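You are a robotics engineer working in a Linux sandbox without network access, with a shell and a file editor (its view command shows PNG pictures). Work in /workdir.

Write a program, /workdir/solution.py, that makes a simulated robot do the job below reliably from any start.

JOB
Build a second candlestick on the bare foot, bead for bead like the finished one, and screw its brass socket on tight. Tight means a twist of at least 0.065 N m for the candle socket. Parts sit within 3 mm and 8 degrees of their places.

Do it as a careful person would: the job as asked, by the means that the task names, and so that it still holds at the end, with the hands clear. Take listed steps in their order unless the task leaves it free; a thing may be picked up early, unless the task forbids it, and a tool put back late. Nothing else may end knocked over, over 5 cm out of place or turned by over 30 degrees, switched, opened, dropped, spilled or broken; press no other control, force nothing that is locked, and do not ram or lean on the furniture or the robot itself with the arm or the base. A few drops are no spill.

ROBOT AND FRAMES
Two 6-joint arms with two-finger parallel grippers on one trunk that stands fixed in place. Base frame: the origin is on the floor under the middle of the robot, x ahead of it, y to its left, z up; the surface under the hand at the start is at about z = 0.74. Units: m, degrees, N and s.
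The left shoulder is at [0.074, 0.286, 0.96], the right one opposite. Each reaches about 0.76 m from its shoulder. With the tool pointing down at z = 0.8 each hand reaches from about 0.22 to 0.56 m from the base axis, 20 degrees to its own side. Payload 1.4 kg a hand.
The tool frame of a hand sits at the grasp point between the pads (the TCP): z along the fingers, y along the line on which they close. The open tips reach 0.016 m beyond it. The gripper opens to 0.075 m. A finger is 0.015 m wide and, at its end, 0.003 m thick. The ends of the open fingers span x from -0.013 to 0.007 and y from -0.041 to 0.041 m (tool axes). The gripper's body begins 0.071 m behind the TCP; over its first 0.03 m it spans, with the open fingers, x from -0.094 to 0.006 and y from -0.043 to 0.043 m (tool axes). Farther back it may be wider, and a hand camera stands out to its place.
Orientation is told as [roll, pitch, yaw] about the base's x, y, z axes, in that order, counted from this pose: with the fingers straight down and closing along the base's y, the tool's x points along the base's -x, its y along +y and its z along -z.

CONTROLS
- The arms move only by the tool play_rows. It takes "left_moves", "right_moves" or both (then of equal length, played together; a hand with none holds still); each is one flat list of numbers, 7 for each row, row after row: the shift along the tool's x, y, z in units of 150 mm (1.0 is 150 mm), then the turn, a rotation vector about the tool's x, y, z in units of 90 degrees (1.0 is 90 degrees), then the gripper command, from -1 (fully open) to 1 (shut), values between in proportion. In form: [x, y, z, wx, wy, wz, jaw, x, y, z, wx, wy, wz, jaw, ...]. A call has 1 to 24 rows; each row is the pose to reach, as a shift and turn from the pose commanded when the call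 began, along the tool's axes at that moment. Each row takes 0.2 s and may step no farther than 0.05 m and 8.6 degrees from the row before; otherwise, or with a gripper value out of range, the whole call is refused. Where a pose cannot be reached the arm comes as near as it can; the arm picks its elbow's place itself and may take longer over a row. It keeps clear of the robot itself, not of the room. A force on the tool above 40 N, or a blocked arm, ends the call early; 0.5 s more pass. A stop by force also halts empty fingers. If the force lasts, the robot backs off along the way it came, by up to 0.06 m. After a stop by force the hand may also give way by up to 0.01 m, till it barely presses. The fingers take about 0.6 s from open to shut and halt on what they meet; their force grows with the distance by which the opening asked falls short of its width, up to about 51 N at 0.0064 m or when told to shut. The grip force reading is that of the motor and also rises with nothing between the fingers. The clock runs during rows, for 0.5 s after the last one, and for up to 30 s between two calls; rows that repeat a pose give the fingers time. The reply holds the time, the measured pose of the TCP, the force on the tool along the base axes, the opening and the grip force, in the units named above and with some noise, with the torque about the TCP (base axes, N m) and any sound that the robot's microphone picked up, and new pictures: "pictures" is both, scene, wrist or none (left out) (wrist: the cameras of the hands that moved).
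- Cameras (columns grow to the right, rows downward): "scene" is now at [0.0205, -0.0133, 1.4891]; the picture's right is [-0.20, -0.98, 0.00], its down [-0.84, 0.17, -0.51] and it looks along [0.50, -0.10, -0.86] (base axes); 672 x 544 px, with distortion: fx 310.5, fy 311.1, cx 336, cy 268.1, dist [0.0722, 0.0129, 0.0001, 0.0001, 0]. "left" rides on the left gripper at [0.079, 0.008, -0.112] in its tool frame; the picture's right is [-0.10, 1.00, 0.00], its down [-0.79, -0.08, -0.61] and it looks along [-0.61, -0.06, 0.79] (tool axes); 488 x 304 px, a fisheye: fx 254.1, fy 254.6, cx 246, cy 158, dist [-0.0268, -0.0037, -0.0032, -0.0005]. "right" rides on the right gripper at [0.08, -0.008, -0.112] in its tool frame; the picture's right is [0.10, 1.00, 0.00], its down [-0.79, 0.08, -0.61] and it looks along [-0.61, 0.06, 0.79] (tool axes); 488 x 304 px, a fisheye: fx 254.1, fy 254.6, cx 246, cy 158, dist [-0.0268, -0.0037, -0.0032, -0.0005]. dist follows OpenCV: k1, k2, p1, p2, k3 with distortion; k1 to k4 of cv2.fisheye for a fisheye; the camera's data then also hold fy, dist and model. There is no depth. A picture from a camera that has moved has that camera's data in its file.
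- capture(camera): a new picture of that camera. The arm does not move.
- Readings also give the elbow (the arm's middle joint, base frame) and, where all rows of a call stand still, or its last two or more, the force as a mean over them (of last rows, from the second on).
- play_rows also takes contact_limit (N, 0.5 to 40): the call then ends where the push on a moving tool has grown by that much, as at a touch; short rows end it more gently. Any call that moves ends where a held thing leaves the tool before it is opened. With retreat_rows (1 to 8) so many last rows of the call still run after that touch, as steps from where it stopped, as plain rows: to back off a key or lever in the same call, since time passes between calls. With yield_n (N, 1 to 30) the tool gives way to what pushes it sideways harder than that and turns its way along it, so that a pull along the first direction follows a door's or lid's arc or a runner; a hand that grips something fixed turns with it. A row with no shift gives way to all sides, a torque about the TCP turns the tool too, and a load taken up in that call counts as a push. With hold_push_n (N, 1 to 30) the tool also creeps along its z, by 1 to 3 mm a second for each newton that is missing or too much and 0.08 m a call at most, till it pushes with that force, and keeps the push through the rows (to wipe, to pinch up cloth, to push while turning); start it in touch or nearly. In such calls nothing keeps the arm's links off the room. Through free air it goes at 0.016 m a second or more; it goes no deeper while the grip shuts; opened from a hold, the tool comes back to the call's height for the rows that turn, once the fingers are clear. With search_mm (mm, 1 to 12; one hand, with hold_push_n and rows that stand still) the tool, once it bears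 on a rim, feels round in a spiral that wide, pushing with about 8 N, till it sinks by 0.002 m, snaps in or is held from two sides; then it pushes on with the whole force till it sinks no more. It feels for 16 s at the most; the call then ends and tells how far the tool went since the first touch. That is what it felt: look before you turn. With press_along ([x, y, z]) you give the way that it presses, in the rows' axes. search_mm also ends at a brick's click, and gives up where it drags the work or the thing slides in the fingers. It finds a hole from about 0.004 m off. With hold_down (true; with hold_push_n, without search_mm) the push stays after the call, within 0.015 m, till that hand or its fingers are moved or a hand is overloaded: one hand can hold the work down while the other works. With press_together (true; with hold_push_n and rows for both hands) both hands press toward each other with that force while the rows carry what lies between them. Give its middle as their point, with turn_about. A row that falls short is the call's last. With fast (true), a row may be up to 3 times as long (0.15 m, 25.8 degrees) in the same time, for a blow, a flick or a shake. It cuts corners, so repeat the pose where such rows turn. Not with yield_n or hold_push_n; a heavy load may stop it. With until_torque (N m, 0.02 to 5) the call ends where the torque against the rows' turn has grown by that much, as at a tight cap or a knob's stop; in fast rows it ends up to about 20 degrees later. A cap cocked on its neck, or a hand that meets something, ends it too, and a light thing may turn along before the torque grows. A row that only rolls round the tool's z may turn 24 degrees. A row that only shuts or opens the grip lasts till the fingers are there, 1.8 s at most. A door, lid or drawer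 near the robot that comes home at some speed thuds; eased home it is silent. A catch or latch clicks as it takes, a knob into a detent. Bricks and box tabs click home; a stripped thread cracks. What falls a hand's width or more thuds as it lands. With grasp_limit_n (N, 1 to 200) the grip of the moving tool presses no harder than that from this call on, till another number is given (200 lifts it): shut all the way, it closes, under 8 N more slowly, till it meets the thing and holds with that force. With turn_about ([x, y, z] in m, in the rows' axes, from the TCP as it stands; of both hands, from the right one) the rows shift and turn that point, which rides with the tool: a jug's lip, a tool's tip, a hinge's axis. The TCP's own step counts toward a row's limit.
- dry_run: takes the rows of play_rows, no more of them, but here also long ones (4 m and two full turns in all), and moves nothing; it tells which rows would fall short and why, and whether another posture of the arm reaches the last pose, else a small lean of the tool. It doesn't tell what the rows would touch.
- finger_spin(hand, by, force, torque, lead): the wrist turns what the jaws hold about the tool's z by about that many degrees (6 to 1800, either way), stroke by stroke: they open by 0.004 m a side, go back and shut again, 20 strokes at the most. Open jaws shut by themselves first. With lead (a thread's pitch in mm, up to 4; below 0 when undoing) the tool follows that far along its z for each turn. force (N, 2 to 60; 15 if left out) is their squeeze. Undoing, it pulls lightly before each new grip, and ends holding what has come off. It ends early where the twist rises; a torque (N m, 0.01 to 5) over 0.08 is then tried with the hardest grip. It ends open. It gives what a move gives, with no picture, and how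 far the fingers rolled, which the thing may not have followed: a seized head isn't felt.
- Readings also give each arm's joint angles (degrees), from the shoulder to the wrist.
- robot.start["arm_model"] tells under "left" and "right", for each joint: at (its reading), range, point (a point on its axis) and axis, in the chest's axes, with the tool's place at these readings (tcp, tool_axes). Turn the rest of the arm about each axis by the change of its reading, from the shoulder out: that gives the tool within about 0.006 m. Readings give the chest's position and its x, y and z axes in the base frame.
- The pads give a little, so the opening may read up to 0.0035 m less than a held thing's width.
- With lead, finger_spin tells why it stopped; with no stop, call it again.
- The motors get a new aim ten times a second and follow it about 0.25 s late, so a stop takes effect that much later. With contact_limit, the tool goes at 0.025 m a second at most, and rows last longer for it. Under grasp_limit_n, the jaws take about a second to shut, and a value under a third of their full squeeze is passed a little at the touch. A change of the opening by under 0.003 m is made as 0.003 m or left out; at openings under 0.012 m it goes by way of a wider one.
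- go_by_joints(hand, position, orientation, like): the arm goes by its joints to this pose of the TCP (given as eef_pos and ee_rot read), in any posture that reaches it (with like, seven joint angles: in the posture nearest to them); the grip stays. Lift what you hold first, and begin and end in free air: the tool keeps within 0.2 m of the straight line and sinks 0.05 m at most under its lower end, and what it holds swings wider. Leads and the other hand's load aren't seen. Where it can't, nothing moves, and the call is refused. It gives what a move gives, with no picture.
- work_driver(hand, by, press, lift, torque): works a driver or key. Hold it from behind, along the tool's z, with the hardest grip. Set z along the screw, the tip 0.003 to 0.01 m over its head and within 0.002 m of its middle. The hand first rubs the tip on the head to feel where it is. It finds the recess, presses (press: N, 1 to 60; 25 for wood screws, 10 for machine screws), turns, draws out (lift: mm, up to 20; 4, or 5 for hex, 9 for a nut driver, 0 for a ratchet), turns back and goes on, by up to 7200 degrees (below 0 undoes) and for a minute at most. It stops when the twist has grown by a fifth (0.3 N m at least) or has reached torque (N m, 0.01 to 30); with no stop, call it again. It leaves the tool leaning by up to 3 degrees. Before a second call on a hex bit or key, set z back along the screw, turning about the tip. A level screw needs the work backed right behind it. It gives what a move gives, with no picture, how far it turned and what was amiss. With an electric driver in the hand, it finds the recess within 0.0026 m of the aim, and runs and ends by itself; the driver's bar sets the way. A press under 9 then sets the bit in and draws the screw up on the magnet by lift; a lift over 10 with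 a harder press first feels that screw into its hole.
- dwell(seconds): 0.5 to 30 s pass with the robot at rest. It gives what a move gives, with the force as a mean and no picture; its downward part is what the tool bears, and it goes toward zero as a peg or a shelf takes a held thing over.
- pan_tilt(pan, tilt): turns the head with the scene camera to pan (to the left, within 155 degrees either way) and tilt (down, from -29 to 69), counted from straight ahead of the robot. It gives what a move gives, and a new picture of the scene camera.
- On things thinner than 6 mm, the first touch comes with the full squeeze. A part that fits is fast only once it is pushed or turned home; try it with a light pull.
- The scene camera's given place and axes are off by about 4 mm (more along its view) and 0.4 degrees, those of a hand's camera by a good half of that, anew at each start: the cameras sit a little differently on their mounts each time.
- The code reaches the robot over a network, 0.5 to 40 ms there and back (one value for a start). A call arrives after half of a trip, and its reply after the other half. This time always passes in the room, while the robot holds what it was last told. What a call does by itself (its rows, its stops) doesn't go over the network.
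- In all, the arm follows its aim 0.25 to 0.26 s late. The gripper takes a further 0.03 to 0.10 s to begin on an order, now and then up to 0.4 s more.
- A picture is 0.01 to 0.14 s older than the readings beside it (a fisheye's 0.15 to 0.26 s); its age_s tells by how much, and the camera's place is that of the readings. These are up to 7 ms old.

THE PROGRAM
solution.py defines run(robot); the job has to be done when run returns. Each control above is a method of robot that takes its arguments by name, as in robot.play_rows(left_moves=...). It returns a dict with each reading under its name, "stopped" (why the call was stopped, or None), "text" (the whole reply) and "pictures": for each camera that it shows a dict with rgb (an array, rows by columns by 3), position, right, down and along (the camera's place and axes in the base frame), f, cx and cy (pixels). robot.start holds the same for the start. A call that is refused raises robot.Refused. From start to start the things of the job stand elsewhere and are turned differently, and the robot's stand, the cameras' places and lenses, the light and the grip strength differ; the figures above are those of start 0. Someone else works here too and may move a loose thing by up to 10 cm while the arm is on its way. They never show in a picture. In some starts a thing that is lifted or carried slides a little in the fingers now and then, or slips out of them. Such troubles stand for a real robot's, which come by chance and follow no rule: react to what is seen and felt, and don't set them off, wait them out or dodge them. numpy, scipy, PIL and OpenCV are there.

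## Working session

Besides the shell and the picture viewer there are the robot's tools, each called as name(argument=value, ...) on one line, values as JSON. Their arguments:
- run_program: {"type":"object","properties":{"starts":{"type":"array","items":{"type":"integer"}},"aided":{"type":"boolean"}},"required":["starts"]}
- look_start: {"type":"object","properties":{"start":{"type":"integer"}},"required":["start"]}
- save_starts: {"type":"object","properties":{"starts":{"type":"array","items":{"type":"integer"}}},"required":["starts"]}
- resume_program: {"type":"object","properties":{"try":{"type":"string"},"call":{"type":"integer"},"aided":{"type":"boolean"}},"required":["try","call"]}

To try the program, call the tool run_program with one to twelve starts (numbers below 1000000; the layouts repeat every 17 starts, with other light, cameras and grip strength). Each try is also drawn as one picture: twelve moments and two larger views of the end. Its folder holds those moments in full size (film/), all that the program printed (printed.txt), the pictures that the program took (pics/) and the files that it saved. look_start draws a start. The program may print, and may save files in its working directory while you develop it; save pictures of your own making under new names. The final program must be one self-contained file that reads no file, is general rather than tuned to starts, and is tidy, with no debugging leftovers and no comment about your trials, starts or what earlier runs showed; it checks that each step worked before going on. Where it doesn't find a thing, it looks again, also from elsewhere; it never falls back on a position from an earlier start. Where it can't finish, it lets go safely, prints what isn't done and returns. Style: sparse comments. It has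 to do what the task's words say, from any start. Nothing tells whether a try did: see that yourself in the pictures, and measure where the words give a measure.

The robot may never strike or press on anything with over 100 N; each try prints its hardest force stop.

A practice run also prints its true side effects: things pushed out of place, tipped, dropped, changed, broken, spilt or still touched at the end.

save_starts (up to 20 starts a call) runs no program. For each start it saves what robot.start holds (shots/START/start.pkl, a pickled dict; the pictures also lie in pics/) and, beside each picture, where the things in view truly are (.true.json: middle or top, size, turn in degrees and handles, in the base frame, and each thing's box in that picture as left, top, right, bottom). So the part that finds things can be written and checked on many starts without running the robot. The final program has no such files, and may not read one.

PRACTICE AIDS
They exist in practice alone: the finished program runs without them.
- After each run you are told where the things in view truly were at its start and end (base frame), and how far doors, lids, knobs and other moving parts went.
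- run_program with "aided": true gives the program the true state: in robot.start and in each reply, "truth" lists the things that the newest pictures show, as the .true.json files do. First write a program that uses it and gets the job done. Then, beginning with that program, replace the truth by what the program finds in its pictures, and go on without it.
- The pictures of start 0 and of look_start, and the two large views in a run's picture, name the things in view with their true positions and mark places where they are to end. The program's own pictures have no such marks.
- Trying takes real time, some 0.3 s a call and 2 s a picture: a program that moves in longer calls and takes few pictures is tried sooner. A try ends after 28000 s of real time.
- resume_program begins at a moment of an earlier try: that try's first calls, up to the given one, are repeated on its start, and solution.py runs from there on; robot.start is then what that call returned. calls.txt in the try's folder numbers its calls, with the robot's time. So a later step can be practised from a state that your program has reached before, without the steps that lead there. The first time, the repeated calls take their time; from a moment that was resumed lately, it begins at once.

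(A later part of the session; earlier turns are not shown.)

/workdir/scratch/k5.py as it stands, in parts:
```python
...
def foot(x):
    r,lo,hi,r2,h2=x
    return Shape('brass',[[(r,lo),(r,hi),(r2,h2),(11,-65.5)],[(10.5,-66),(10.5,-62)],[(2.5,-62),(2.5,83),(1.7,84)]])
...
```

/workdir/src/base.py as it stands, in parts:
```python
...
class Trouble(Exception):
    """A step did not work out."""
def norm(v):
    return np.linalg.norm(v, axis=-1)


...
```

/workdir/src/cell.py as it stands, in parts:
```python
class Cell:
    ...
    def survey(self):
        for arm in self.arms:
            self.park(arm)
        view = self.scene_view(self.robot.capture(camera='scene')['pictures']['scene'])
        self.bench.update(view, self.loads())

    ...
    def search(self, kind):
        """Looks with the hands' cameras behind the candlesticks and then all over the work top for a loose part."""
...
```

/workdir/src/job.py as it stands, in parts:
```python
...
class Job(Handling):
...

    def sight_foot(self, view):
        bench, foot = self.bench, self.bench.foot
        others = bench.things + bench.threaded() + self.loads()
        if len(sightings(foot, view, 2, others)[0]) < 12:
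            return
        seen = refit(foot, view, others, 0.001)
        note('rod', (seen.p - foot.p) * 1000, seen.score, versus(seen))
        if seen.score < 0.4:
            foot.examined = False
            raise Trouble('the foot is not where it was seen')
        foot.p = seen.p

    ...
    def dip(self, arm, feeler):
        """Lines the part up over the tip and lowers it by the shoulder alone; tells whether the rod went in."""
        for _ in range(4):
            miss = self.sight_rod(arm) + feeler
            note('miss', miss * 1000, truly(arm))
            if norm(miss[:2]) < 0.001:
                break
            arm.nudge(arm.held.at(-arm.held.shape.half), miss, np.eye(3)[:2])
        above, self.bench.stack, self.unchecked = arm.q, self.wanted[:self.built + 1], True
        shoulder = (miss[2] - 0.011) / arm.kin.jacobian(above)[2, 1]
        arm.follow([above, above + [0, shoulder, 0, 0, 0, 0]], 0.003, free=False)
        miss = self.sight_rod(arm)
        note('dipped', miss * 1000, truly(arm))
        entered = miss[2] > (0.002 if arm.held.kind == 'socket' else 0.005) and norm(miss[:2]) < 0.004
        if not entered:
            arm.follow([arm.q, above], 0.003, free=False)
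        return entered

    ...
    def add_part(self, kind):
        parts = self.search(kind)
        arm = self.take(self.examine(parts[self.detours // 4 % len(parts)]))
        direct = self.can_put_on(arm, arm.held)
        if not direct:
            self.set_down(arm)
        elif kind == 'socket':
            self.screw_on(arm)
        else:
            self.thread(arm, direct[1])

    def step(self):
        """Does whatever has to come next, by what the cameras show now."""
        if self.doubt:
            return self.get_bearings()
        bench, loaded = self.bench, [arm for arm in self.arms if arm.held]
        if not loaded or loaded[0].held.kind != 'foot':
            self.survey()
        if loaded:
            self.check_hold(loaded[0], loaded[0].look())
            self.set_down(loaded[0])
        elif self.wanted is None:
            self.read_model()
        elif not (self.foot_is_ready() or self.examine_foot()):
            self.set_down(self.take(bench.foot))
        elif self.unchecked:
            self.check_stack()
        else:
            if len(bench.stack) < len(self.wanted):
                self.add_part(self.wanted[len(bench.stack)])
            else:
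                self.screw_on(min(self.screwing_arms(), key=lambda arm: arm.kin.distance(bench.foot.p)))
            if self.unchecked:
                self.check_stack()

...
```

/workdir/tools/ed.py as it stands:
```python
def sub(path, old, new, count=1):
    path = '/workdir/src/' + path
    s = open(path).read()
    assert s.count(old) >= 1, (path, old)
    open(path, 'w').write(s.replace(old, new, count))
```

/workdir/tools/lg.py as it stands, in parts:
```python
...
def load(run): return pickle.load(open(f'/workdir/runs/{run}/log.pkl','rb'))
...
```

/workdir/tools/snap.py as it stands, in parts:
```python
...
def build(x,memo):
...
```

```bash
cd /workdir && cat src/handle.py src/cell.py
```

```text
FOOT_MASS = 0.5


class Handling(Cell):
    """Examining, taking and setting down the parts."""

    detours = 0

    def examine_stand(self, rough, dips):
        bench, views = self.bench, []
        for dip in dips:
            views.append(self.look_at(rough, 0.22, dip, views, views[-1].arm if views else None))
        others = bench.things + (bench.threaded() if rough is bench.foot else [])
        stand = find_stand(rough, views, bench.desk, others, rough is bench.foot)
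        note('stand', stand.p, stand.tilt(), stand.score, versus(stand))
        if stand.score < 0.45:
            raise Trouble('a foot is not where it was seen')
        return bench.rest(stand, views, others), views

    def examine(self, rough):
        """The exact pose of a loose part."""
        bench, views = self.bench, []
        for dip in (42, 60):
            views.append(self.look_at(rough, 0.165, dip, views, views[-1].arm if views else None))
            body = find_pose(rough, views, bench.others(rough))
            if body is None:
                bench.things.remove(rough)
                raise Trouble('the %s part is not where it was seen' % rough.kind)
            if body.tilt() < 6 and body.score > 0.55 and bench.is_level(body):
                break
        bench.things[bench.things.index(rough)] = body
        bench.rest(body, views, bench.others(body))
        bench.add_from(views[-1])
        note('examined', body.kind, len(views), body.p, body.tilt(), body.score, versus(body))
        return body

    def screwing_arms(self, foot=None):
        """The arms that can turn their hand well over the rod; once beads are on it, a shorter turn will do."""
        foot = foot or self.bench.foot
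        spans = {arm: np.ptp(stroke_range(arm, foot)) for arm in self.arms if arm.kin.distance(foot.p) < 0.43}
        least = np.clip(max(spans.values(), default=0), 40, 85) if self.bench.stack else 85
        return [arm for arm, span in spans.items() if span >= least]

    def builders(self, kind):
        """The arms that can put on such a part if it stands upright."""
        if kind == 'socket':
            return self.screwing_arms()
        return [arm for arm in self.arms if any(rod_approach(arm, self.bench, held_at(kind, lean)) for lean in (0, 20))]

    def can_put_on(self, arm, held):
        if held.kind == 'foot' or abs(held.axis[1]) > 0.15 or not -26 < lean_of(held) < 26:
            return None
        if held.kind == 'socket' and (abs(lean_of(held)) > 6 or arm not in self.screwing_arms()):
            return None
        return rod_approach(arm, self.bench, held)

    def whim(self, count=None):
        """A random addition to a cost; it grows with the detours, so that a poor choice is not made again and again."""
        return self.rng.uniform(0, 0.1 + 0.6 * max(self.detours - 2, 0), count)

    def spots_for(self, body):
        """Free places (x, y, z, cost) where the body would be handier."""
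        bench = self.bench
        spots = bench.free_spots(body.shape.radius, 0.02, [body])
        far = np.array([arm.kin.distance(spots) for arm in self.arms])
        if body.kind == 'foot':
            cost = 40 * np.maximum(far.min(0) - 0.37, 0) + 20 * np.maximum(0.27 - far.min(0), 0)
            cost += 15 * np.maximum(far.max(0) - 0.46, 0)
            cost += sum(np.maximum(0.17 - norm((spots - thing.p)[:, :2]), 0) * (10 if bench.is_level(thing) else 40)
                        for thing in bench.things)
        else:
            reach = far[[self.arms.index(arm) for arm in self.builders(body.kind) or self.arms]]
            cost = (30 * np.maximum(np.abs(reach - 0.36) - 0.05, 0) + 100 * (reach > 0.455)).min(0)
            cost += 30 * np.maximum(0.29 - spots[:, 0], 0)
        cost += 2 * norm((spots - body.p)[:, :2])
        cost += 40 * np.maximum(0.05 - bench.free_room(spots, [body]) + body.shape.radius, 0)
        cost += self.whim(len(spots))
        spots = np.column_stack([spots, cost])[np.argsort(cost)]
        if body.kind == 'foot':
            fitting = (spot for spot in spots if self.screwing_arms(Body('foot', spot[:3] + (TIP + 0.006) * UP)))
            return np.array(list(itertools.islice(fitting, 60)))
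        return spots[:120]

    def choose_grip(self, body, step, least_room):
        """The grip that leads most surely to the rod: straight on to it if possible, else by a handier place."""
        bench, spots, outcomes, best = self.bench, self.spots_for(body), {}, None
        leans = (20, 30, 40, 45) if body.kind == 'foot' else range(-90, 91, step)
        grips = [grip for arm in self.arms for grip in find_grips(arm, bench, body, leans, step, least_room)]
        if body.kind in ('blue', 'purple', 'orange', 'green', 'black') and body.tilt() > 30:
            grips += [grip for arm in self.arms
                      for grip in find_grips(arm, bench, body, range(-30, 46, 15), step, least_room, True)]
        for grip in sorted(grips, key=lambda grip: grip.cost + 8 * grip.askew):
            key = grip.arm, grip.part, grip.lean, grip.askew
            if best and grip.cost + 8 * grip.askew > best.total:
                break
            if key not in outcomes:
                direct = not grip.askew and self.can_put_on(grip.arm, grip.held)
                if direct:
                    outcomes[key] = direct[0] + abs(grip.lean) / 20
                else:
                    down = set_down_pose(grip.arm, bench, grip.held, spots, [body])
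                    outcomes[key] = down[0] + 4 + 4 * grip.askew if down else np.inf
            grip.total = grip.cost + outcomes[key] + self.whim()
            best = grip if grip.total < (best.total if best else 100) else best
        return best

    def hover(self, grip, body):
        """Brings the open hand before the body and sees that it is still there, with room for the fingers."""
        bench, arm = self.bench, grip.arm
        self.park(arm.partner)
        arm.grip(grip.gap)
        self.travel(arm, arm.kin.solve(*grip.pose(body, HOVER))[0], [body] if body.kind == 'foot' else [])
        view = arm.look()
        seen = refit(body, view, bench.others(body), 0.02)
        note('hover', (seen.p - body.p) * 1000, seen.score)
        if seen.score < 0.25 or norm(seen.p - body.p) > 0.014:
            raise Trouble('the %s part is not where it was seen' % body.kind)
        body.p = seen.p
        bench.add_from(view)
        room = clearances(arm, bench, [arm.kin.solve(*grip.pose(body))[0]], grip.gap, [body])[0]
        if room < min(grip.room - 0.002, -0.003):
            raise Trouble('something lies in the way of the fingers')

    def reach_round(self, grip, body):
        """Brings the open fingers round the body, and once more if the camera shows it clearly off the pads."""
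        for first in (True, False):
            if norm(grip.arm.home_in(*grip.pose(body))) > 0.0055:
                raise Trouble('the fingers do not get round the %s part' % body.kind)
            seen = refit(body, grip.arm.look(), self.bench.others(body), 0.02) if first else body
            note('at grip', (seen.p - body.p) @ grip.R * 1000, seen.score, versus(seen))
            if seen.score < 0.45 or not 0.003 < norm(seen.p - body.p) < 0.014:
                return
            body.p = seen.p

    def close_on(self, grip, body):
        arm = grip.arm
        try:
            self.reach_round(grip, body)
            arm.grip(0.0, 7, grasp_limit_n=50 if body.kind == 'foot' else 18)
            note('closed', arm.width, grip.width, arm.reply[arm.side + '_finger_force'])
            if not max(grip.width - (0.012 if grip.askew else 0.0045), 0.002) < arm.width < grip.width + 0.003:
                raise Trouble('the fingers missed the %s part' % body.kind)
        except Trouble:
            self.let_go(arm, grip.gap)
            raise
        p, R = arm.source = arm.kin.pose(arm.q)
        arm.held, arm.gap = grip.held, arm.width
        arm.held.p = R.T @ (body.p - p) * [1, 0, 1]

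    def take(self, body):
        """Picks the body up and gives the arm that holds it."""
        grip = self.choose_grip(body, 10, 0.001) or self.choose_grip(body, 5, -0.003)
        if grip is None:
            raise Trouble('there is no way to take the %s part' % body.kind)
        arm = grip.arm
        note('grip', body.kind, arm.side, grip.lean, grip.askew, grip.gap, grip.cost, grip.total)
        try:
            self.hover(grip, body)
            self.close_on(grip, body)
        finally:
            body.examined = False
        if body.kind == 'foot':
            arm.burden = FOOT_MASS
        else:
            self.bench.things.remove(body)
        arm.rise(0.06 if body.kind == 'foot' else 0.04, 0.01)
        self.check_hold(arm, arm.look(), True)
        return arm

    def check_hold(self, arm, view, fresh=False):
        """Measures how the part lies in the fingers."""
        held = arm.held
        if arm.width < (0.002 if held.kind == 'foot' else 0.007):
            arm.lose_load()
            raise Trouble('the %s part has slipped out' % held.kind)
        if abs(arm.width - arm.gap) > 0.004:
            arm.gap = arm.width
            raise Trouble('the %s part has turned in the fingers' % held.kind)
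        own = copy.copy(view)
        own.p, own.R = arm.eye, arm.eye_axes
        own.dull = held.shape.colour == 'brass'
        middle, level = np.array([0.0, 1.0, 0.0]), unit(np.cross([0, 1, 0], arm.kin.pose(arm.q)[1][2]))
        trials = [fit(Body(held.kind, held.p, held.axis, 0.001, 0.03), [own], (3, 2, 1.5), [(middle, 0.0, 0.0004)]),
                  fit(Body(held.kind, held.p, held.axis, 0.005, 0.1), [own], (10, 7, 4, 2.5, 1.5),
                      [(middle, 0.0, 0.0004), (level, level @ held.p, 0.0012)])]
        score = max(trial.score for trial in trials)
        for shift in (-0.008, 0.008) if score < 0.55 else ():
            astray = fit(Body(held.kind, held.p + [shift, 0, 0], held.axis, 0.004, 0.1),
                         [own], (7, 4, 2.5, 1.5), [(middle, 0.0, 0.0004)])
            if astray.score > score + 0.2 and norm(astray.p - held.p) > 0.005:
                arm.held = astray
                raise Trouble('the %s part lies badly in the fingers' % held.kind)
        if trials[1].score > trials[0].score + 0.15:
            arm.held = trials[1]
        elif fresh or norm(across(trials[0].p - held.p, unit(held.p - own.p))) > 0.0004:
            arm.held = trials[0]
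        note('held', arm.held.p * 1000, lean_of(arm.held), arm.held.axis[1], [round(t.score, 2) for t in trials], arm.width, versus(arm.carried()))

    def let_go(self, arm, gap):
        """Opens the fingers and draws them back."""
        arm.release(gap)
        p, R = arm.kin.pose(arm.q)
        backs = [p - back * R[:, 2] for back in (HOVER, 0.03, 0.015)] + [p + 0.02 * UP]
        arm.glide(next((back for back in backs if arm.line(back)), p), speed=0.012)

    def set_down(self, arm):
        """Sets the held part on a handy free spot, or else back where it was taken."""
        bench, held = self.bench, arm.held
        self.detours += 1
        skip = [bench.foot] if held.kind == 'foot' else []
        down = set_down_pose(arm, bench, held, self.spots_for(bench.foot if skip else arm.carried()), skip)
        for p, R in ([down[1:]] if down else []) + [arm.source]:
            if self.try_travel(arm, arm.kin.solve(p + (0.06 if skip else 0.04) * UP, R)[0], skip, speed=0.015):
                break
        else:
            raise Trouble('there is no way to set the %s part down' % held.kind)
        note('set down', down and down[0], p, held.moved(p, R).tilt())
        view = arm.look()
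        self.check_hold(arm, view)
        bench.add_from(view, self.loads())
        before, now = held.moved(p, R), arm.held.moved(p, R)
        if p is not arm.source[0] and bench.free_room(now.at(-now.shape.half)[None], skip)[0] < now.shape.radius:
            raise Trouble('the spot for the %s part is not free' % held.kind)
        try:
            arm.glide(p + (before.lowest() - now.lowest() - (0.002 if skip else 0.0)) * UP, R, 0.006)
            note('down', (arm.kin.pose(arm.q)[0] - p) * 1000, versus(arm.carried()))
        finally:
            if skip:
                bench.foot = now
            else:
                bench.things.append(now)
            self.let_go(arm, grip_width(held.kind) + (0.03 if skip else 0.016))


class Cell:
    """The two arms and what they know of the work top: moving about and looking."""

    def __init__(self, robot):
        self.robot, self.bench, self.wanted = robot, None, None
        self.arms = [Arm(robot, 'left'), Arm(robot, 'right')]
        self.arms[0].partner, self.arms[1].partner = self.arms[::-1]
        self.rng = np.random.default_rng(0)
        self.doubt = 0.02

    def loads(self):
        return [arm.carried() for arm in self.arms if arm.held]

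    def room(self, arm, skip=()):
        """The function that tells how much room the arm has, beyond the margins for travel."""
        centres, radii = arm.partner.balls(arm.partner.q)
        low = 0.012 + self.doubt
        obstacles = Obstacles(self.bench.posts(low, low + 0.01, skip), (centres[0], radii), BOARD + low, 0.012)
        ceiling = 0.985 if arm.burden > 0 else 2.0  # the heavy foot is carried low
        return lambda q: np.minimum(obstacles.room(*arm.balls(q)), ceiling - arm.kin.pose(q)[0][..., 2])

    def way_round(self, arm, goal, room):
        """A way on which the load does not pass over the things that have to stay as they are."""
        spared = [body for body in self.bench.things if body.kind not in self.wanted] + [self.bench.model]
        places, sizes = np.array([body.p for body in spared]), np.array([body.shape.radius for body in spared])

        def leeway(q):
            p, R = arm.kin.pose(q)
            apart = norm(((p + R @ arm.held.at(-arm.held.shape.half))[:, None] - places)[..., :2])
            return np.minimum(room(q), (apart - sizes).min(1) - arm.held.shape.radius)

        return find_way(arm.kin, arm.q, goal, leeway)

    def try_travel(self, arm, goal, skip=(), **options):
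        self.park(arm.partner)
        room = self.room(arm, skip)
        way = arm.held and self.way_round(arm, goal, room) or find_way(arm.kin, arm.q, goal, room)
        if way is not None:
            arm.parked = False
            arm.follow(way, **options)
        return way is not None

    def travel(self, arm, goal, skip=(), **options):
        if not self.try_travel(arm, goal, skip, **options):
            raise Trouble('the %s arm finds no free way' % arm.side)

    def park(self, arm):
        lost, arm.lost = arm.lost, None
        if lost and lost.kind == 'foot':
            self.bench.foot = Body('foot', [*lost.p[:2], BOARD + TIP])
            arm.grip(0.05)
            arm.rise(0.045, 0.015)
        if not arm.parked:
            goal = arm.aside if arm.held else arm.home
            way = [arm.q, goal]
            if self.bench:
                way = find_way(arm.kin, arm.q, goal, self.room(arm), (0.012, 0.0, -0.008))
            if way is None:
                raise Trouble('the %s arm finds no way back' % arm.side)
            arm.follow(way, 0.035, rest=0)
            arm.parked = True

    def scene_view(self, picture):
        view = View(picture, self.gains)
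        view.p, view.R = self.scene.p, self.scene.R
        return view

    def survey(self):
        for arm in self.arms:
            self.park(arm)
        view = self.scene_view(self.robot.capture(camera='scene')['pictures']['scene'])
        self.bench.update(view, self.loads())

    def get_bearings(self):
        """Looks over the work top and learns how far the arms' readings and the cameras' places are off."""
        for arm in self.arms:
            arm.set_errors(ARM_USUAL)
            arm.take_aim()
            self.park(arm)
        picture = self.robot.pan_tilt(pan=0, tilt=58)['pictures']['scene']
        self.gains = white_balance([View(picture)])
        self.scene = View(picture, self.gains)
        self.bench = Bench(self.scene)
        marks = np.array([body.p for body in self.bench.things if body.kind != 'socket'])
        views = []
        for arm in self.arms:
            own = []
            self.park(arm.partner)
            for q in telling_poses(arm, marks, self.room(arm), 9):
                self.travel(arm, q, speed=0.035)
                own.append(arm.look())
            arm.gains = white_balance(own)
            for view in own:
                view.balance(arm.gains)
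            arm.tips = find_fingertips(arm, own)
            views += own
        calibration = Calibration(self.arms, self.scene)
        calibration.learn(views)
        note('calibration', calibration.miss)
        tag('errors', errors=[a.errors for a in self.arms], gains=[a.gains for a in self.arms], scene=(self.scene.p, self.scene.R))
        if calibration.miss > 1.5:
            raise Trouble('the cameras do not agree')
        self.bench, self.doubt = Bench(self.scene), 0.0

    def vantage(self, arm, points, distance, dip, unlike=(), behind=()):
        """A pose from which the points show from about that distance and dip, along another line than those given."""
        centre, room = points.mean(0), self.room(arm)
        poses, costs, sights = [], [], []
        for _ in range(500):
            R = tool_axes(arm.kin.bearing(centre) + self.rng.uniform(-75, 75), 62 - dip + self.rng.uniform(-20, 35))
            sight = R @ arm.eye_axes @ unit([self.rng.uniform(-0.4, 0.4), self.rng.uniform(-0.42, 0.1), 1])
            far = distance * self.rng.uniform(0.9, 1.8)
            q, margin = arm.kin.solve(centre - far * sight - R @ arm.eye, R)
            if margin > 4:
                poses.append(q), sights.append(far * sight)
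                costs.append(3 * far / distance + abs(90 - angle(sight, -UP) - dip) / 15
                             + 2 * norm((q - arm.q) * JOINT_LEVER)
                             + sum(max(0, 35 - angle(sight, other)) for other in unlike) / 10)
        if not poses:
            return None
        poses, sights = np.array(poses), np.array(sights)
        lines = centre - sights[:, None] * np.linspace(0.2, 1, 12)[:, None]
        screens = Obstacles(self.bench.posts(-0.01, 0.0, behind))
        costs = np.array(costs) + 6 * (screens.room(lines, 0.018 * np.linspace(1, 0.2, 12)) < 0)
        costs += 20 * (1 - in_sight(arm, arm.pixels(poses, points[None]), arm.gap, 8).mean(1))
        costs += 100 * (room(poses) < 0.002)
        return poses[costs.argmin()] if costs.min() < 100 else None

    def look_at(self, body, distance, dip, earlier=(), arm=None):
        """A picture of the body by the nearer hand that can take one."""
        if body.kind == 'foot':
            rings = [body.ring(0.03, -0.08)] + [body.ring(0.012, h) for h in np.linspace(-0.05, 0.11, 6)]
            points = np.vstack(rings)[::18]
        else:
            points = body.p + np.vstack([np.eye(3), -np.eye(3)]) * body.shape.size * 1.2
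        first = arm or min(self.arms, key=lambda arm: arm.kin.distance(body.p) + 0.05 * arm.parked)
        for arm in (first, first, first.partner):
            goal = self.vantage(arm, points, distance, dip, [body.p - view.p for view in earlier], [body])
            if goal is not None and self.try_travel(arm, goal, speed=0.03):
                return arm.look()
        raise Trouble('no hand can get a look at the ' + body.kind)

    def search(self, kind):
        """Looks with the hands' cameras behind the candlesticks and then all over the work top for a loose part."""
        bench = self.bench
        places = [stand.p + 0.09 * unit(across(stand.p - self.scene.p, UP)) for stand in (bench.model, bench.foot)]
        places += [(x, y) for y in (0.3, 0.0, -0.3) for x in (0.28, 0.5)]
        for place in places:
            if any(body.kind == kind for body in bench.things):
                break
            with contextlib.suppress(Trouble):
                bench.add_from(self.look_at(Body(kind, [*place[:2], BOARD]), 0.25, 55), sought=kind)
            note('searched', np.array(place), [body.kind for body in bench.things])
        parts = [body for body in bench.things if body.kind == kind]
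        if not parts:
            raise Trouble('the %s part is not to be seen' % kind)
        return parts
```

```bash
cd /workdir && cat src/arm.py src/bench.py src/model.py
```

```text
def flex(torque):
    """How far play and twist put each link from its motor's reading."""
    play = [0.18, 0.18, 0.18, 0.19, 0.18, 0.1] * np.tanh(torque / [0.11, 0.11, 0.11, 2.0, 0.85, 0.85])
    return -play - torque * [0.05, 0.05, 0.02, 0.02, 0.03, 0.0]


class Arm:
    """Moves one arm in joint space and makes up for the friction and the play of each joint.

    q holds the angles of the links, aim those that the motors were last told.
    """

    def __init__(self, robot, side):
        self.robot, self.side = robot, side
        self.plain, self.kin = Kinematics(robot.start, side), Kinematics(robot.start, side)
        self.friction = np.array([[0.42, 0.45, 0.8, 1.1, 1.0, 0.8], [-0.42, -0.55, -1.1, -0.95, -1.0, -0.8]])
        self.jaw, self.gap, self.aim = -1.0, JAW_SPAN, None
        self.read(robot.start)
        self.lens = View(robot.start['pictures'][side])
        p, R = self.plain.pose(self.motor)
        self.mount = R.T @ (self.lens.p - p), R.T @ self.lens.R
        self.gains, self.parked, self.partner = 1.0, False, None
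        self.held, self.source, self.lost, self.burden = None, None, None, 0.0
        out = 1 if side == 'left' else -1
        self.home = self.plain.solve(np.array([0.22, 0.48 * out, 1.0]), tool_axes(30 * out, 10))[0]
        self.aside = self.plain.solve(np.array([0.31, 0.34 * out, 0.98]), tool_axes(0, 10))[0]
        self.set_errors(ARM_USUAL)

    def set_errors(self, errors):
        """Those of Kinematics, then the shift (mm) and turn (degrees) of the camera on its mount."""
        self.errors = errors
        self.kin.set_errors(errors[:12])
        self.eye, self.eye_axes = self.mount[0] + errors[12:15] / 1000, self.mount[1] @ rot(np.radians(errors[15:]))

    def camera(self, q):
        p, R = self.kin.pose(q)
        return p + R @ self.eye, R @ self.eye_axes

    def pixels(self, q, points):
        """Where points (poses, n, 3) show in the hand's camera at the poses q."""
        p, R = self.camera(q)
        return self.lens.lens((points - p[:, None]) @ R)

    def balls(self, q, gap=None, held=None):
        held = held or self.held
        return arm_balls(self.kin, q, gap or self.gap, held and load_balls(held))

    def hulls(self, gap):
        return [hull_of(self.lens.lens((block - self.eye) @ self.eye_axes)) for block in hand_blocks(gap)]

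    def look(self):
        view = View(self.play(self.aim[None], pictures='wrist')['pictures'][self.side], self.gains)
        view.arm, view.q, view.gap = self, self.q, self.width
        return self.place(view)

    def place(self, view):
        view.p, view.R = self.camera(view.q)
        view.covered = self.hulls(view.gap)
        return view

    def read(self, reply):
        p = np.array(reply[self.side + '_eef_pos'], float)
        R = Rotation.from_euler('xyz', reply[self.side + '_ee_rot'], degrees=True).as_matrix() @ FINGERS_DOWN
        q = np.delete(np.array(reply[self.side + '_joint angles'], float), 2)
        p0, R0 = self.plain.pose(q)
        weight = np.array([1e4] * 3 + [500] * 3)
        lhs = np.vstack([self.plain.jacobian(q) * weight[:, None], 15 * np.eye(6)])
        rhs = np.concatenate([np.concatenate([p - p0, rotvec(R @ R0.T)]) * weight, np.zeros(6)])
        self.motor = q + np.linalg.lstsq(lhs, rhs, rcond=None)[0]
        self.q = self.motor + flex(self.plain.weight(q) + (0 if self.aim is None else self.aim - self.motor))
        self.width = reply[self.side + '_grip_width']
        self.reply = reply
        return reply

    def take_aim(self):
        """Makes the commanded pose a known one again."""
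        self.aim = np.clip(self.motor, self.kin.limits[:, 0] + 1, self.kin.limits[:, 1] - 1)
        p, R = self.plain.pose(self.aim)
        rpy = Rotation.from_matrix(R @ FINGERS_DOWN).as_euler('xyz', degrees=True)
        self.read(self.robot.go_by_joints(hand=self.side, position=p.tolist(), orientation=rpy.tolist(),
                                          like=np.insert(self.aim, 2, 0).tolist()))

    def leads(self, q):
        """How far the aim must be ahead of each link to move it forward, and to move it back."""
        weight = self.plain.weight(q, self.burden)[..., None, :]
        push = self.friction + np.abs(weight) * [[0, 0.16, 0, 0, 0, 0], [0, -0.22, 0, -0.05, 0, 0]]
        return push - flex(weight + push) + weight - self.plain.weight(q)[..., None, :]

    def play(self, aims, jaws=None, **options):
        aims = np.clip(aims, self.kin.limits[:, 0] + 0.3, self.kin.limits[:, 1] - 0.3)
        jaws = np.broadcast_to(self.jaw if jaws is None else jaws, len(aims))
        for first in range(0, len(aims), 24):
            part = slice(first, first + 24)
            (p0, R0), (p, R) = self.plain.pose(self.aim), self.plain.pose(aims[part])
            rows = np.column_stack([(p - p0) @ R0 / 0.15, rotvec(R0.T @ R) / (math.pi / 2), jaws[part]])
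            reply = self.robot.play_rows(**{self.side + '_moves': rows.ravel().tolist()}, **options)
            self.aim, self.jaw = aims[part][-1], float(jaws[part][-1])
            self.read(reply)
            if reply['stopped'] or 'out of reach' in reply['text']:
                if 'left the tool' in str(reply['stopped']):
                    self.lose_load()
                for arm in [self, self.partner] if reply['stopped'] else [self]:
                    arm.aim = None
                    arm.read(reply)
                    arm.take_aim()
                why = (reply['stopped'] or 'out of reach').split(';')[0]
                raise Trouble('the %s arm was stopped: %s' % (self.side, why))
        return reply

    def follow(self, way, speed=0.025, rest=2, free=True, **options):
        """Goes through joint waypoints at up to speed metres a row; in free air it learns the friction."""
        way = np.array(way)
        dense = np.vstack([way[:1]] + [between(a, b, 0.002)[1:] for a, b in zip(way, way[1:])])
        p, R = self.kin.pose(dense)
        turn = np.degrees(norm(rotvec(R[1:] @ R[:-1].transpose(0, 2, 1))))
        rows = np.maximum.reduce([norm(np.diff(p, axis=0)) / speed, turn / min(5.5, speed * 300),
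                                  np.abs(np.diff(dense, axis=0)).max(1) / 7])
        clock = np.concatenate([[0], np.cumsum(rows + 1e-9)])
        count = int(clock[-1]) + 3
        pace = np.minimum(np.minimum(np.arange(1, count + 1), np.arange(count, 0, -1)), 3.0)
        ticks = np.cumsum(pace) / pace.sum() * clock[-1]
        path = np.stack([np.interp(ticks, clock, joint) for joint in dense.T], 1)
        lead, held, aims = self.aim - self.q, self.q.copy(), []
        for q, leads in zip(path, self.leads(path)):
            moving = np.abs(q - held) > 0.06
            wanted = np.where(moving, np.where(q > held, *leads), lead)
            while np.abs(wanted - lead).sum() > 2.5:
                lead = lead + (wanted - lead) * 2.5 / np.abs(wanted - lead).sum()
                aims.append(held + lead)
            lead, held = wanted, np.where(moving, q, held)
            aims.append(held + lead)
        reply = self.play(np.array(aims + aims[-1:] * rest), **options)
        last = path[-1] - path[max(-4, -len(path))]
        for joint in np.nonzero((np.abs(last) > 0.4) & (np.abs(last) < 6) & (free and rest > 0 and not self.burden))[0]:
            self.friction[int(last[joint] < 0), joint] += 0.3 * np.clip(held - self.q, -0.5, 0.5)[joint]
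        return reply

    def settle(self, goal, slack=0.15, tries=4):
        """Works each joint to within slack degrees of the goal and leaves it at rest in its dead band."""
        extra, leads = np.zeros(6), self.leads(goal)
        for _ in range(tries):
            miss, before = goal - self.q, self.q
            off = np.abs(miss) > slack
            if not off.any():
                break
            aim = goal + np.where(off, np.where(miss > 0, *leads) + np.sign(miss) * extra, leads.mean(0))
            self.play(np.array([(self.aim + aim) / 2, aim, aim]))
            extra = np.where(off & (np.abs(self.q - before) < 0.07), extra + 0.15, 0)

    def nudge(self, point, shift, axes):
        """Shifts a point of the tool along two axes by the wrist alone, whose joints make the finest steps."""
        jacobian = self.kin.jacobian(self.q)
        slopes = axes @ (jacobian[:3] + np.cross(jacobian[3:].T, self.kin.pose(self.q)[1] @ point).T)[:, 3:]
        step = np.linalg.solve(slopes.T @ slopes + np.eye(3) * 0.0003 ** 2, slopes.T @ axes @ shift)
        self.settle(self.q + np.concatenate([np.zeros(3), step]), np.array([9, 9, 9, 0.12, 0.15, 0.3]), 3)

    def home_in(self, p, R):
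        """Goes straight to a pose and works off what is left; gives the last miss in the tool's axes."""
        goal = self.glide(p, R)
        slack = 0.0015 if goal[1] < 58 else 0.0028  # far out, the joints creep at every small step
        for tries_left in range(4, -1, -1):
            miss = (p - self.kin.pose(self.q)[0]) @ R
            note('homing', miss * 1000, (goal - self.q).round(1))
            if abs(miss[2]) > 0.002 and tries_left > 1:
                self.settle(goal, np.array([9, 0.2, 0.3, 9, 9, 9]), 1)
            elif norm(miss[:2]) > slack and tries_left:
                self.nudge(np.zeros(3), R @ miss, R.T[:2])
            else:
                return miss

    def relax(self):
        """Lets each joint rest where it is."""
        aim = self.q + self.leads(self.q).mean(0)
        self.play(np.linspace(self.aim, aim, 3 + int(np.abs(aim - self.aim).sum() / 2))[1:])

    def grip(self, gap, rows=3, **options):
        self.gap = gap
        return self.play(np.array([self.aim] * rows), 1 - 2 * gap / JAW_SPAN, **options)

    def forget_load(self):
        self.held, self.burden = None, 0.0

    def lose_load(self):
        self.lost = self.held and self.carried()
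        self.forget_load()

    def rise(self, height, speed):
        """Goes straight up, or up and back where the reach ends."""
        p, R = self.kin.pose(self.q)
        tops = [p + height * UP - back * across(R[:, 2], UP) for back in (0, 0.03, 0.06)] + [p - HOVER * R[:, 2]]
        self.glide(next((top for top in tops if self.line(top)), tops[-1]), speed=speed)

    def release(self, gap):
        self.forget_load()
        self.relax()
        self.grip(gap, 4)

    def line(self, p, R=None, start=None):
        """Joint waypoints along a straight line of the TCP, or None if it leaves the arm's reach."""
        p0, R0 = self.kin.pose(self.q if start is None else start)
        turn = np.zeros(3) if R is None else rotvec(R @ R0.T)
        count = 2 + int(norm(p - p0) / 0.008 + norm(turn) / 0.08)
        way = [self.kin.solve(p0 + (p - p0) * t, rot(turn * t) @ R0) for t in np.linspace(0, 1, count)]
        return [q for q, _ in way] if min(margin for _, margin in way[1:]) > 0 else None

    def glide(self, p, R=None, speed=0.008, **options):
        way = self.line(p, R)
        if way is None:
            raise Trouble('the %s arm cannot go straight there' % self.side)
        self.follow(way, speed, **options)
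        return way[-1]

    def carried(self):
        """What the hand holds, in the base frame."""
        return self.held.moved(*self.kin.pose(self.q))


BOSS, TIP = -0.062, 0.084  # heights of the first bead's seat and of the rod's tip over a foot's middle


class Bench:
    """What is known to stand and lie on the work top."""

    def __init__(self, view):
        self.things, self.stack, self.upset = [], [], False
        self.foot, self.model, self.places, self.desk = None, None, None, Desk(view)
        self.update(view)

    def top(self):
        return BOSS + sum(2 * SHAPES[kind].half for kind in self.stack)

    def threaded(self):
        tops = BOSS + np.cumsum([2 * SHAPES[kind].half for kind in self.stack])
        return [Body(kind, self.foot.at(top - SHAPES[kind].half), self.foot.axis)
                for kind, top in zip(self.stack, tops)]

    def stands(self):
        return [self.foot, self.model, Body('stack', self.model.p, self.model.axis)] + self.threaded()

    def is_level(self, body):
        """Whether it lies wholly on the board or wholly off it."""
        return abs(self.desk.past_board(body.p)) > body.shape.radius + 0.004

    def has_stayed(self, stand, place):
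        """Whether a stand shows where it is known to be, or near there and just where it showed the last time."""
        unchanged = stand.examined and norm(self.places - place).min() < 0.005
        return norm((stand.at(-0.079) - place)[:2]) < (0.025 if unchanged else 0.01)

    def update(self, view, loads=()):
        """Takes in a picture of the scene camera; what has stayed in place keeps its known pose."""
        places = stands(view, self.desk)
        if len(places) < 2:
            raise Trouble('the two feet are not both in sight')
        known = [self.model, self.foot]
        if self.foot:
            places = min(places, places[::-1], key=lambda ps: sum(norm(p - body.p) for p, body in zip(ps, known)))
        self.model, self.foot = (body if body and self.has_stayed(body, p) else Body('foot', p + 0.077 * UP)
                                 for body, p in zip(known, places))
        self.places = np.array(places)
        behind = paint(view, self.stands(), 0.012) | ~view.free
        old, self.things = self.things, []
        for kind, p, _, _ in loose_things(view, [*self.stands(), *loads], 0.004, self.desk):
            same = [body for body in old if body.kind == kind and norm((body.p - p)[:2]) < body.shape.radius * 0.9]
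            self.things.append(same[0] if same else Body(kind, p))
            old = [body for body in old if body not in same]
        for body in old:
            column, row = np.clip(view.project(body.p).astype(int), 0, np.array(behind.shape[::-1]) - 1)
            self.things += [body] if behind[row, column] else []

    def add_from(self, view, loads=(), sought=None):
        """Takes in things that only a hand's camera shows; of the kind that is sought a glimpse will do."""
        for kind, p, _, whole in loose_things(view, [*self.stands(), *self.things, *loads], 0.012, self.desk):
            self.things += [Body(kind, p)] if (whole or kind == sought) and norm(p - view.p) < 0.4 else []

    def posts(self, low, tall, skip=()):
        """Cylinders round the things, with a margin for the low ones and one for the tall ones."""
        posts = [(*body.p[:2], body.p[2] + body.shape.below(-body.axis),
                  body.shape.radius if body.examined and body.tilt() < 5 else body.shape.size, low)
                 for body in self.things if body not in skip]
        for stand in (self.foot, self.model):
            if stand in skip:
                continue
            slope = norm(stand.axis[:2]) if stand.examined else 0.2 * (not self.is_level(stand))
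            slope = 0.45 if self.upset and stand is self.foot else slope
            posts += [(*stand.at(h)[:2], stand.at(h)[2] + r * slope, r, low)
                      for r, h in ((0.048, -0.078), (0.03, -0.071))]
            if stand is self.model:
                parts = [(0.113, 0.021)]
            else:
                parts = [(self.top(), 0.021 if 'socket' in self.stack else 0.017)]
                parts += [(h, 0.003) for h in (-0.04, 0.0, 0.04, TIP)]
            posts += [(*stand.at(h)[:2], stand.at(h)[2], r + slope * (0.04 if stand.examined else h + TIP), tall)
                      for h, r in parts]
        return posts

    def others(self, body):
        return [other for other in self.things + self.stands() if norm(other.p - body.p) > 1e-6]

    def rest(self, body, views, others):
        """Refines a pose by what the body lies on."""
        for level in (TABLE, BOARD):
            if abs(body.lowest() - level) < 0.0045:
                if body.tilt() < (3 if body.kind == 'foot' else 8) and self.is_level(body):
                    body.axis, body.sway = UP.copy(), 0.001
                fit(body, views, (2.5, 1.5), [(UP, level + body.shape.below(body.axis), 0.00015)], others)
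        body.examined = True
        return body

    def free_room(self, spots, skip):
        """How far each spot is from the nearest thing; tall things count as wider."""
        return np.min([norm(spots[:, :2] - [x, y]) - size - 0.05 * (top > BOARD + 0.1)
                       for x, y, top, size, _ in self.posts(0, 0, skip)], 0)

    def free_spots(self, radius, clear, skip):
        """Level places on the work top where a thing of that radius keeps clear of all else."""
        grid = np.stack(np.meshgrid(np.arange(0.2, 0.56, 0.01), np.arange(-0.46, 0.47, 0.01)), -1).reshape(-1, 2)
        past = self.desk.past_board(grid)
        free = (np.abs(past) > radius + 0.012) & (past < 0.17) & (depth_inside(self.desk.top, grid) > radius + 0.01)
        free &= (grid[:, 0] > 0.19 + radius) & (self.free_room(grid, skip) > radius + clear)
        return np.column_stack([grid, self.desk.level(grid)])[free]

    def over_ground(self, points, leaning=None, margin=0.003):
        """Height over the table and the board, which lies wholly behind the lower face of a disc that leans on it."""
        z = points[..., 2]
        off_board = np.hypot(np.maximum(self.desk.past_board(points) - margin, 0), np.maximum(z - BOARD, 0))
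        gap = np.minimum(z - TABLE, off_board)
        if leaning:
            axis = leaning.axis * np.sign(leaning.axis[2])
            gap = np.maximum(gap, np.minimum(z - leaning.lowest(), (points - leaning.p) @ axis + leaning.shape.half))
        return gap


def find_stand(rough, views, desk, others, bare):
    """The pose of a foot in close views; the bare one may lean on the board's edge or on a bead."""
    base = rough.at(-0.079)
    past = desk.past_board(base)
    outward = unit([desk.past_board(base + step) - past for step in np.eye(3) * 0.001])

    def trial(slope, sway):
        axis = unit(UP + slope)
        stand = Body('foot', base + 0.079 * axis, axis, 0.006, sway)
        return fit(stand, views, (10, 6, 4, 2.5, 1.5), others=others if bare else others + [Body('stack', stand.p)])

    trials = [trial(tilt * outward, 0.1 if bare else 0.02)
              for tilt in ((0, 0.19) if bare and abs(past) < 0.06 else (0,))]
    if bare and max(stand.score for stand in trials) < 0.6:
        for tilt, step in (0.2, 12), (0.45, 6):
            trials += [fit(trial(np.append(tilt * way, 0), 0.2), views, (10, 6, 4, 2.5, 1.5), others=others)
                       for way in CIRCLE[::step]]
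    return max(trials, key=lambda stand: stand.score)


def colours_along(stand, views):
    """For each colour, its share of the left, middle and right of a stand's front, by millimetres from the boss up."""
    heights = BOSS + 0.001 * (np.arange(190) + 0.5)
    hits, seen = dict.fromkeys(COLOURS, 0), 1e-6
    for view in views:
        front = unit(across(view.p - stand.p, stand.axis))
        spots = 0.011 * front + np.outer([-0.005, 0, 0.005], np.cross(front, stand.axis))
        pixels = view.project(stand.at(heights[:, None])[:, None] + spots)
        columns, rows = np.moveaxis(np.clip(pixels.round().astype(int), 0, np.array(view.rgb.shape[1::-1]) - 1), -1, 0)
        _, sat, value = np.moveaxis(cv2.cvtColor(view.light, cv2.COLOR_RGB2HSV), -1, 0)
        masks = dict(colour_masks(view), white=(sat < 0.25) & (value > 0.22), black=(sat < 0.45) & (value < 0.2))
        free = view.free[rows, columns]
        seen = seen + free
        for name in COLOURS:
            hits[name] = hits[name] + (masks[name][rows, columns] & free)
    return {name: hit / seen for name, hit in hits.items()}


def beads_shown(stand, views, kinds):
    """How well each of these beads shows in its place on a stand."""
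    shares = colours_along(stand, views)
    tops = np.cumsum([round(2000 * SHAPES[kind].half) for kind in kinds])
    return [shares[SHAPES[kind].colour][bottom:top].mean(0).min() for kind, bottom, top in zip(kinds, [0, *tops], tops)]


def read_beads(stand, views):
    """The beads on a finished candlestick from the foot up, and how well the least clear of them shows."""
    share = {name: shares.mean(1) for name, shares in colours_along(stand, views).items()}
    best = {0: (0.0, [], 1.0)}
    for top in range(145):
        if top in best:
            total, kinds, least = best[top]
            for kind in BEADS:
                shape = SHAPES[kind]
                length = round(2000 * shape.half)
                run = share[shape.colour][top:top + length]
                longer = (total + run.sum() - 0.3 * length, kinds + [kind], min(least, run.mean()))
                best[top + length] = max(longer, best.get(top + length, longer))
    ends = [(total + share['brass'][top:top + 30].sum() - 0.5 * share['brass'][top + 44:].sum(), kinds, least)
            for top, (total, kinds, least) in best.items() if 128 <= top <= 143]
    return max(ends)[1:]


def socket_gap(foot, seated, views):
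    """How far the socket stands above its seat."""
    ties = [(way, way @ seated.p, 0.0005) for way in frame_of(foot.axis)]
    trials = [fit(Body('socket', seated.at(gap), foot.axis, 0.003, 0.01), views, (4, 2.5, 1.5), ties)
              for gap in (0, 0.003, 0.006)]
    return (max(trials, key=lambda trial: trial.score).p - seated.p) @ foot.axis
```

```bash
cd /workdir && cat mk.sh; ls tools; cat tools/state.py tools/snap.py; cat scratch/e14.py; cat src/rec.py; sed -n '234,242p' runs/038_start1009/calls.txt | cut -c1-200
```

```text
#!/bin/sh
cd /workdir/src; cat base.py camera.py shapes.py fit.py spot.py pose.py space.py arm.py calib.py bench.py model.py grasp.py cell.py handle.py job.py rec.py ../scratch/$1.py > ../solution.py; cd ..; python3 -c "import runpy;runpy.run_path('solution.py')"; python3 tools/names.py
aims.py
audit.py
cached.py
cal.py
close.py
dead.py
dev.py
dips.py
ed.py
hand.py
kin0.py
kin1.py
lg.py
mock.py
mont.py
moves.py
names.py
pics.py
pnp.py
snap.py
state.py
tr.py
troubles.sh
truecal.py
truth.py
vis.py
# prints python source that restores a Job from a try's log (for resume_program experiments)
import sys; sys.path.insert(0,'/workdir/tools')
from lg import *
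L=load(sys.argv[1]); D=[kw for n,kw,r,t in L if n=='data' and t=='errors'][0]
print('''

def restored(robot, beads):
    job = note.job = Job.__new__(Job); job.setbacks = 0
    robot.start = dict(robot.start); now = dict(robot.start)
    robot.start.update(%r)
    robot.start['pictures'] = {s: dict(p, rgb=np.zeros((304, 488, 3), np.uint8)) for s, p in %r.items()}
    Job.__init__(job, robot)
    for a, e, g in zip(job.arms, %r, %r):
        a.set_errors(np.array(e)); a.gains = np.array(g); a.read(robot.dwell(seconds=0.5)); a.take_aim()
    pic = robot.capture(camera='scene')['pictures']['scene']
    job.gains = white_balance([View(pic)]); job.scene = View(pic, job.gains); job.scene.p, job.scene.R = np.array(%r), np.array(%r)
    job.bench, job.doubt = Bench(job.scene), 0.0
    b = job.bench
    if b.model.p[0] < b.foot.p[0]: b.model, b.foot = b.foot, b.model
    job.wanted = 'blue spacer red white green spacer orange socket'.split(); b.stack = job.wanted[:beads]; b.things = []
    return job
'''%({k:v for k,v in L[0][2].items() if k not in('pictures','truth','text')},{s:{k:(v.tolist() if hasattr(v,'tolist') else v) for k,v in L[0][2]['pictures'][s].items() if k!='rgb'} for s in('left','right')},[e.tolist() for e in D['errors']],[g.tolist() for g in D['gains']],D['scene'][0].tolist(),D['scene'][1].tolist()))
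# rebuilds the Job of a try at a note index: job, L = restore('023_start0', 303)
import sys; sys.path.insert(0,'/workdir/tools')
from vis import *
def note(*a): print(' ', *[x.round(3) if isinstance(x,np.ndarray) else x for x in a])
def versus(b): return ''
truly=tag=screwed=lambda *a,**k:''
np.set_printoptions(precision=3,suppress=True,linewidth=170)
def build(x,memo):
    if id(x) in memo: return memo[id(x)]
    if isinstance(x,(list,tuple)): return type(x)(build(y,memo) for y in x)
    if isinstance(x,dict) and '__class' in x:
        C=globals()[x['__class']]; o=memo[id(x)]=C.__new__(C)
        for k,v in x.items(): setattr(o,k,build(v,memo))
        if C is Body: o.shape=SHAPES[o.kind]
        if C is View: o.rgb=np.zeros((304,488,3) if o.fisheye else (544,672,3),np.uint8)
        if C is Job: o.rng=np.random.default_rng(0)
        return o
    return x
_C={}
def restore(run,index,what=None):
    if run not in _C: _C[run]=pickle.load(open('/workdir/runs/%s/snaps.pkl'%run,'rb')),load(run)
    S,L=_C[run]
    return build([s for s in S if s[0]<=index and what in(None,s[1])][-1][2],{}),L
def hand_view(run,index,what=None):
    """the newest hand picture at that note index, placed by the snapshot's arm"""
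    job,L=restore(run,index,what)
    for a in job.arms:
        r=L[index-1][2]
        if a.side in (r.get('pictures') or {}):
            w=View(r['pictures'][a.side],a.gains); w.arm,w.q,w.gap=a,a.q,a.width; w.truth=r.get('truth'); return job,a.place(w)


def experiment(robot):
    note.job = Job(robot)
    note.job.work()


import pickle, time, traceback
def plain(x, memo):
    if id(x) in memo: return memo[id(x)]
    if isinstance(x, Rec) or isinstance(x, np.random.Generator): return None
    if isinstance(x, (list, tuple)): return type(x)(plain(y, memo) for y in x)
    if isinstance(x, Shape): return None
    if isinstance(x, (Job, Arm, Body, Bench, Desk, View, Kinematics)):
        memo[id(x)] = d = {'__class': type(x).__name__}
        d.update({k: plain(v, memo) for k, v in vars(x).items() if k not in ('light', 'rgb', 'masks', 'free', 'reply')})
        return d
    return np.array(x) if isinstance(x, np.ndarray) else x
def snap(what):
    if hasattr(note, 'job'): note.snaps.append((len(note.robot.log), what, plain(note.job, {})))
def note(*a):
    r = note.robot
    if a[0] not in ('miss', 'stroke', 'at grip', 'closed', 'homing'): snap(a[0])
    t = next((x[2]['time'] for x in r.log[::-1] if 'time' in x[2]), 0)
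    print('[%d %.0fs]' % (len(r.log), t), *[round(float(x), 4) if isinstance(x, float) else x.round(1 if np.abs(x).max() > 1 else 3) if isinstance(x, np.ndarray) and x.size else x for x in a], file=note.out, flush=True)
def tag(name, **data):
    note.robot.log[-1] = note.robot.log[-1][:3] + (name,)
    note.robot.log.append(('data', data, {}, name))
KIND={'blue r':'blue','brass ':'spacer','red bi':'red','white ':'white','green ':'green','orange':'orange','candle ':'socket','purple':'purple','black ':'black','candles':'foot'}
def truth_near(kind, p):
    for x in note.robot.log[::-1][:3]:
        T = [t for t in x[2].get('truth') or [] if KIND.get(t['name'][:7], KIND.get(t['name'][:6])) == kind and norm(p - t['centre']) < .06]
        if T: return min(T, key=lambda t: norm(p - t['centre']))
def versus(body):
    t = truth_near(body.kind, body.p)
    return 'vs %s t%d' % (((body.p - t['centre']) * 1000).round(1), t['tilt']) if t else ''
def truly(arm):
    b = arm.carried(); t, f = truth_near(b.kind, b.p), truth_near('foot', note.job.bench.foot.p)
    return 'true %s t%d/%d' % ((np.array(f['centre']) + [0, 0, TIP + b.shape.half] - t['centre']) * 1000, t['tilt'], f['tilt']) if t and f else ''
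def screwed():
    for x in note.robot.log[::-1][:3]:
        S = {t['name'][:7]: t for t in x[2].get('truth') or []}; s, f = S.get('candle '), S.get('candles')
        if s and f: return 'dz %.0f yaw %d t%d foot %s %d' % ((s['centre'][2] - f['centre'][2]) * 1000, (s['yaw'] - f['yaw']) % 360, s['tilt'], f['centre'][:2], f['yaw'])
    return ''
class Rec:
    def __init__(self, robot):
        self._r, self.start, self.Refused, self.log = robot, robot.start, robot.Refused, [('start', {}, robot.start, '')]
        self.tag = ''
    def __getattr__(self, name):
        f = getattr(self._r, name)
        def call(**kw):
            r = f(**kw)
            self.log.append((name, dict(kw), r, self.tag))
            return r
        return call
    def save(self):
        pickle.dump(self.log, open('log.pkl', 'wb'))

def run(robot):
    np.set_printoptions(precision=4, suppress=True, linewidth=170)
    r = note.robot = Rec(robot); note.out = open('notes.txt', 'w'); note.snaps = []
    try:
        experiment(r)
    except Exception:
        note(traceback.format_exc()); print(traceback.format_exc()[-300:])
    finally:
        r.save(); pickle.dump(note.snaps, open('snaps.pkl', 'wb'))

234 560.5 s play_rows
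235 561.3 s go_by_joints
236 562.0 s go_by_joints
237 564.7 s play_rows
238 564.7 s capture
239 570.0 s play_rows
240 570.7 s play_rows
241 574.8 s play_rows
242 575.5 s play_rows
```

```bash
cd /workdir && cp -r src scratch/src_038 && python3 - <<'E'
import sys; sys.path.insert(0,'tools')
from ed import sub
sub('src/job.py','''        above, self.bench.stack, self.unchecked = arm.q, self.wanted[:self.built + 1], True
''','''        above = arm.q
        self.expect_on_rod()
''')
sub('src/job.py','''    def sight_foot(self, view):
''','''    def expect_on_rod(self):
        """Counts the part that is due as on the rod, till a look has settled it."""
        self.bench.stack, self.unchecked = self.wanted[:self.built + 1], True

    def sight_foot(self, view):
''')
sub('src/job.py','''        parts = self.search(kind)
        arm = self.take''','''        parts = self.search(kind)
        if not parts:
            self.expect_on_rod()
            raise Trouble('the %s part is not to be seen' % kind)
        arm = self.take''')
sub('src/cell.py','''        parts = [body for body in bench.things if body.kind == kind]
        if not parts:
            raise Trouble('the %s part is not to be seen' % kind)
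        return parts
''','''        return [body for body in bench.things if body.kind == kind]
''')
sub('src/job.py','''        if not loaded or loaded[0].held.kind != 'foot':
            self.survey()
''','''        dropped = [arm.lost for arm in self.arms if arm.lost and arm.lost.kind != 'foot']
        if any(norm((part.p - bench.foot.p)[:2]) < 0.1 for part in dropped):
            self.expect_on_rod()
        if not loaded or loaded[0].held.kind != 'foot':
            self.survey()
''')
E
python3 - <<'E'
import sys; sys.path.insert(0,'/workdir/tools')
from snap import *
import pickle
S=pickle.load(open('/workdir/runs/038_start1009/snaps.pkl','rb'))
for s in S:
    if 230<=s[0]<=243:
        j=build(s[2],{}); print(s[0],s[1],[(a.side,a.lost and (a.lost.kind,a.lost.p)) for a in j.arms], j.bench.foot.p, j.built, j.bench.stack)
E
```

```text
235 held [('left', None), ('right', None)] [0.347 0.311 0.823] 3 ['blue', 'spacer', 'red']
238 TROUBLE [('left', ('white', array([0.347, 0.311, 0.969]))), ('right', None)] [0.347 0.311 0.823] 3 ['blue', 'spacer', 'red']
242 searched [('left', None), ('right', None)] [0.347 0.311 0.823] 3 ['blue', 'spacer', 'red']Traceback (most recent call last):
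  File "<stdin>", line 3, in <module>
  File "/workdir/tools/ed.py", line 3, in sub
    s = open(path).read()
        ~~~~^^^^^^
FileNotFoundError: [Errno 2] No such file or directory: '/workdir/src/src/job.py'
```

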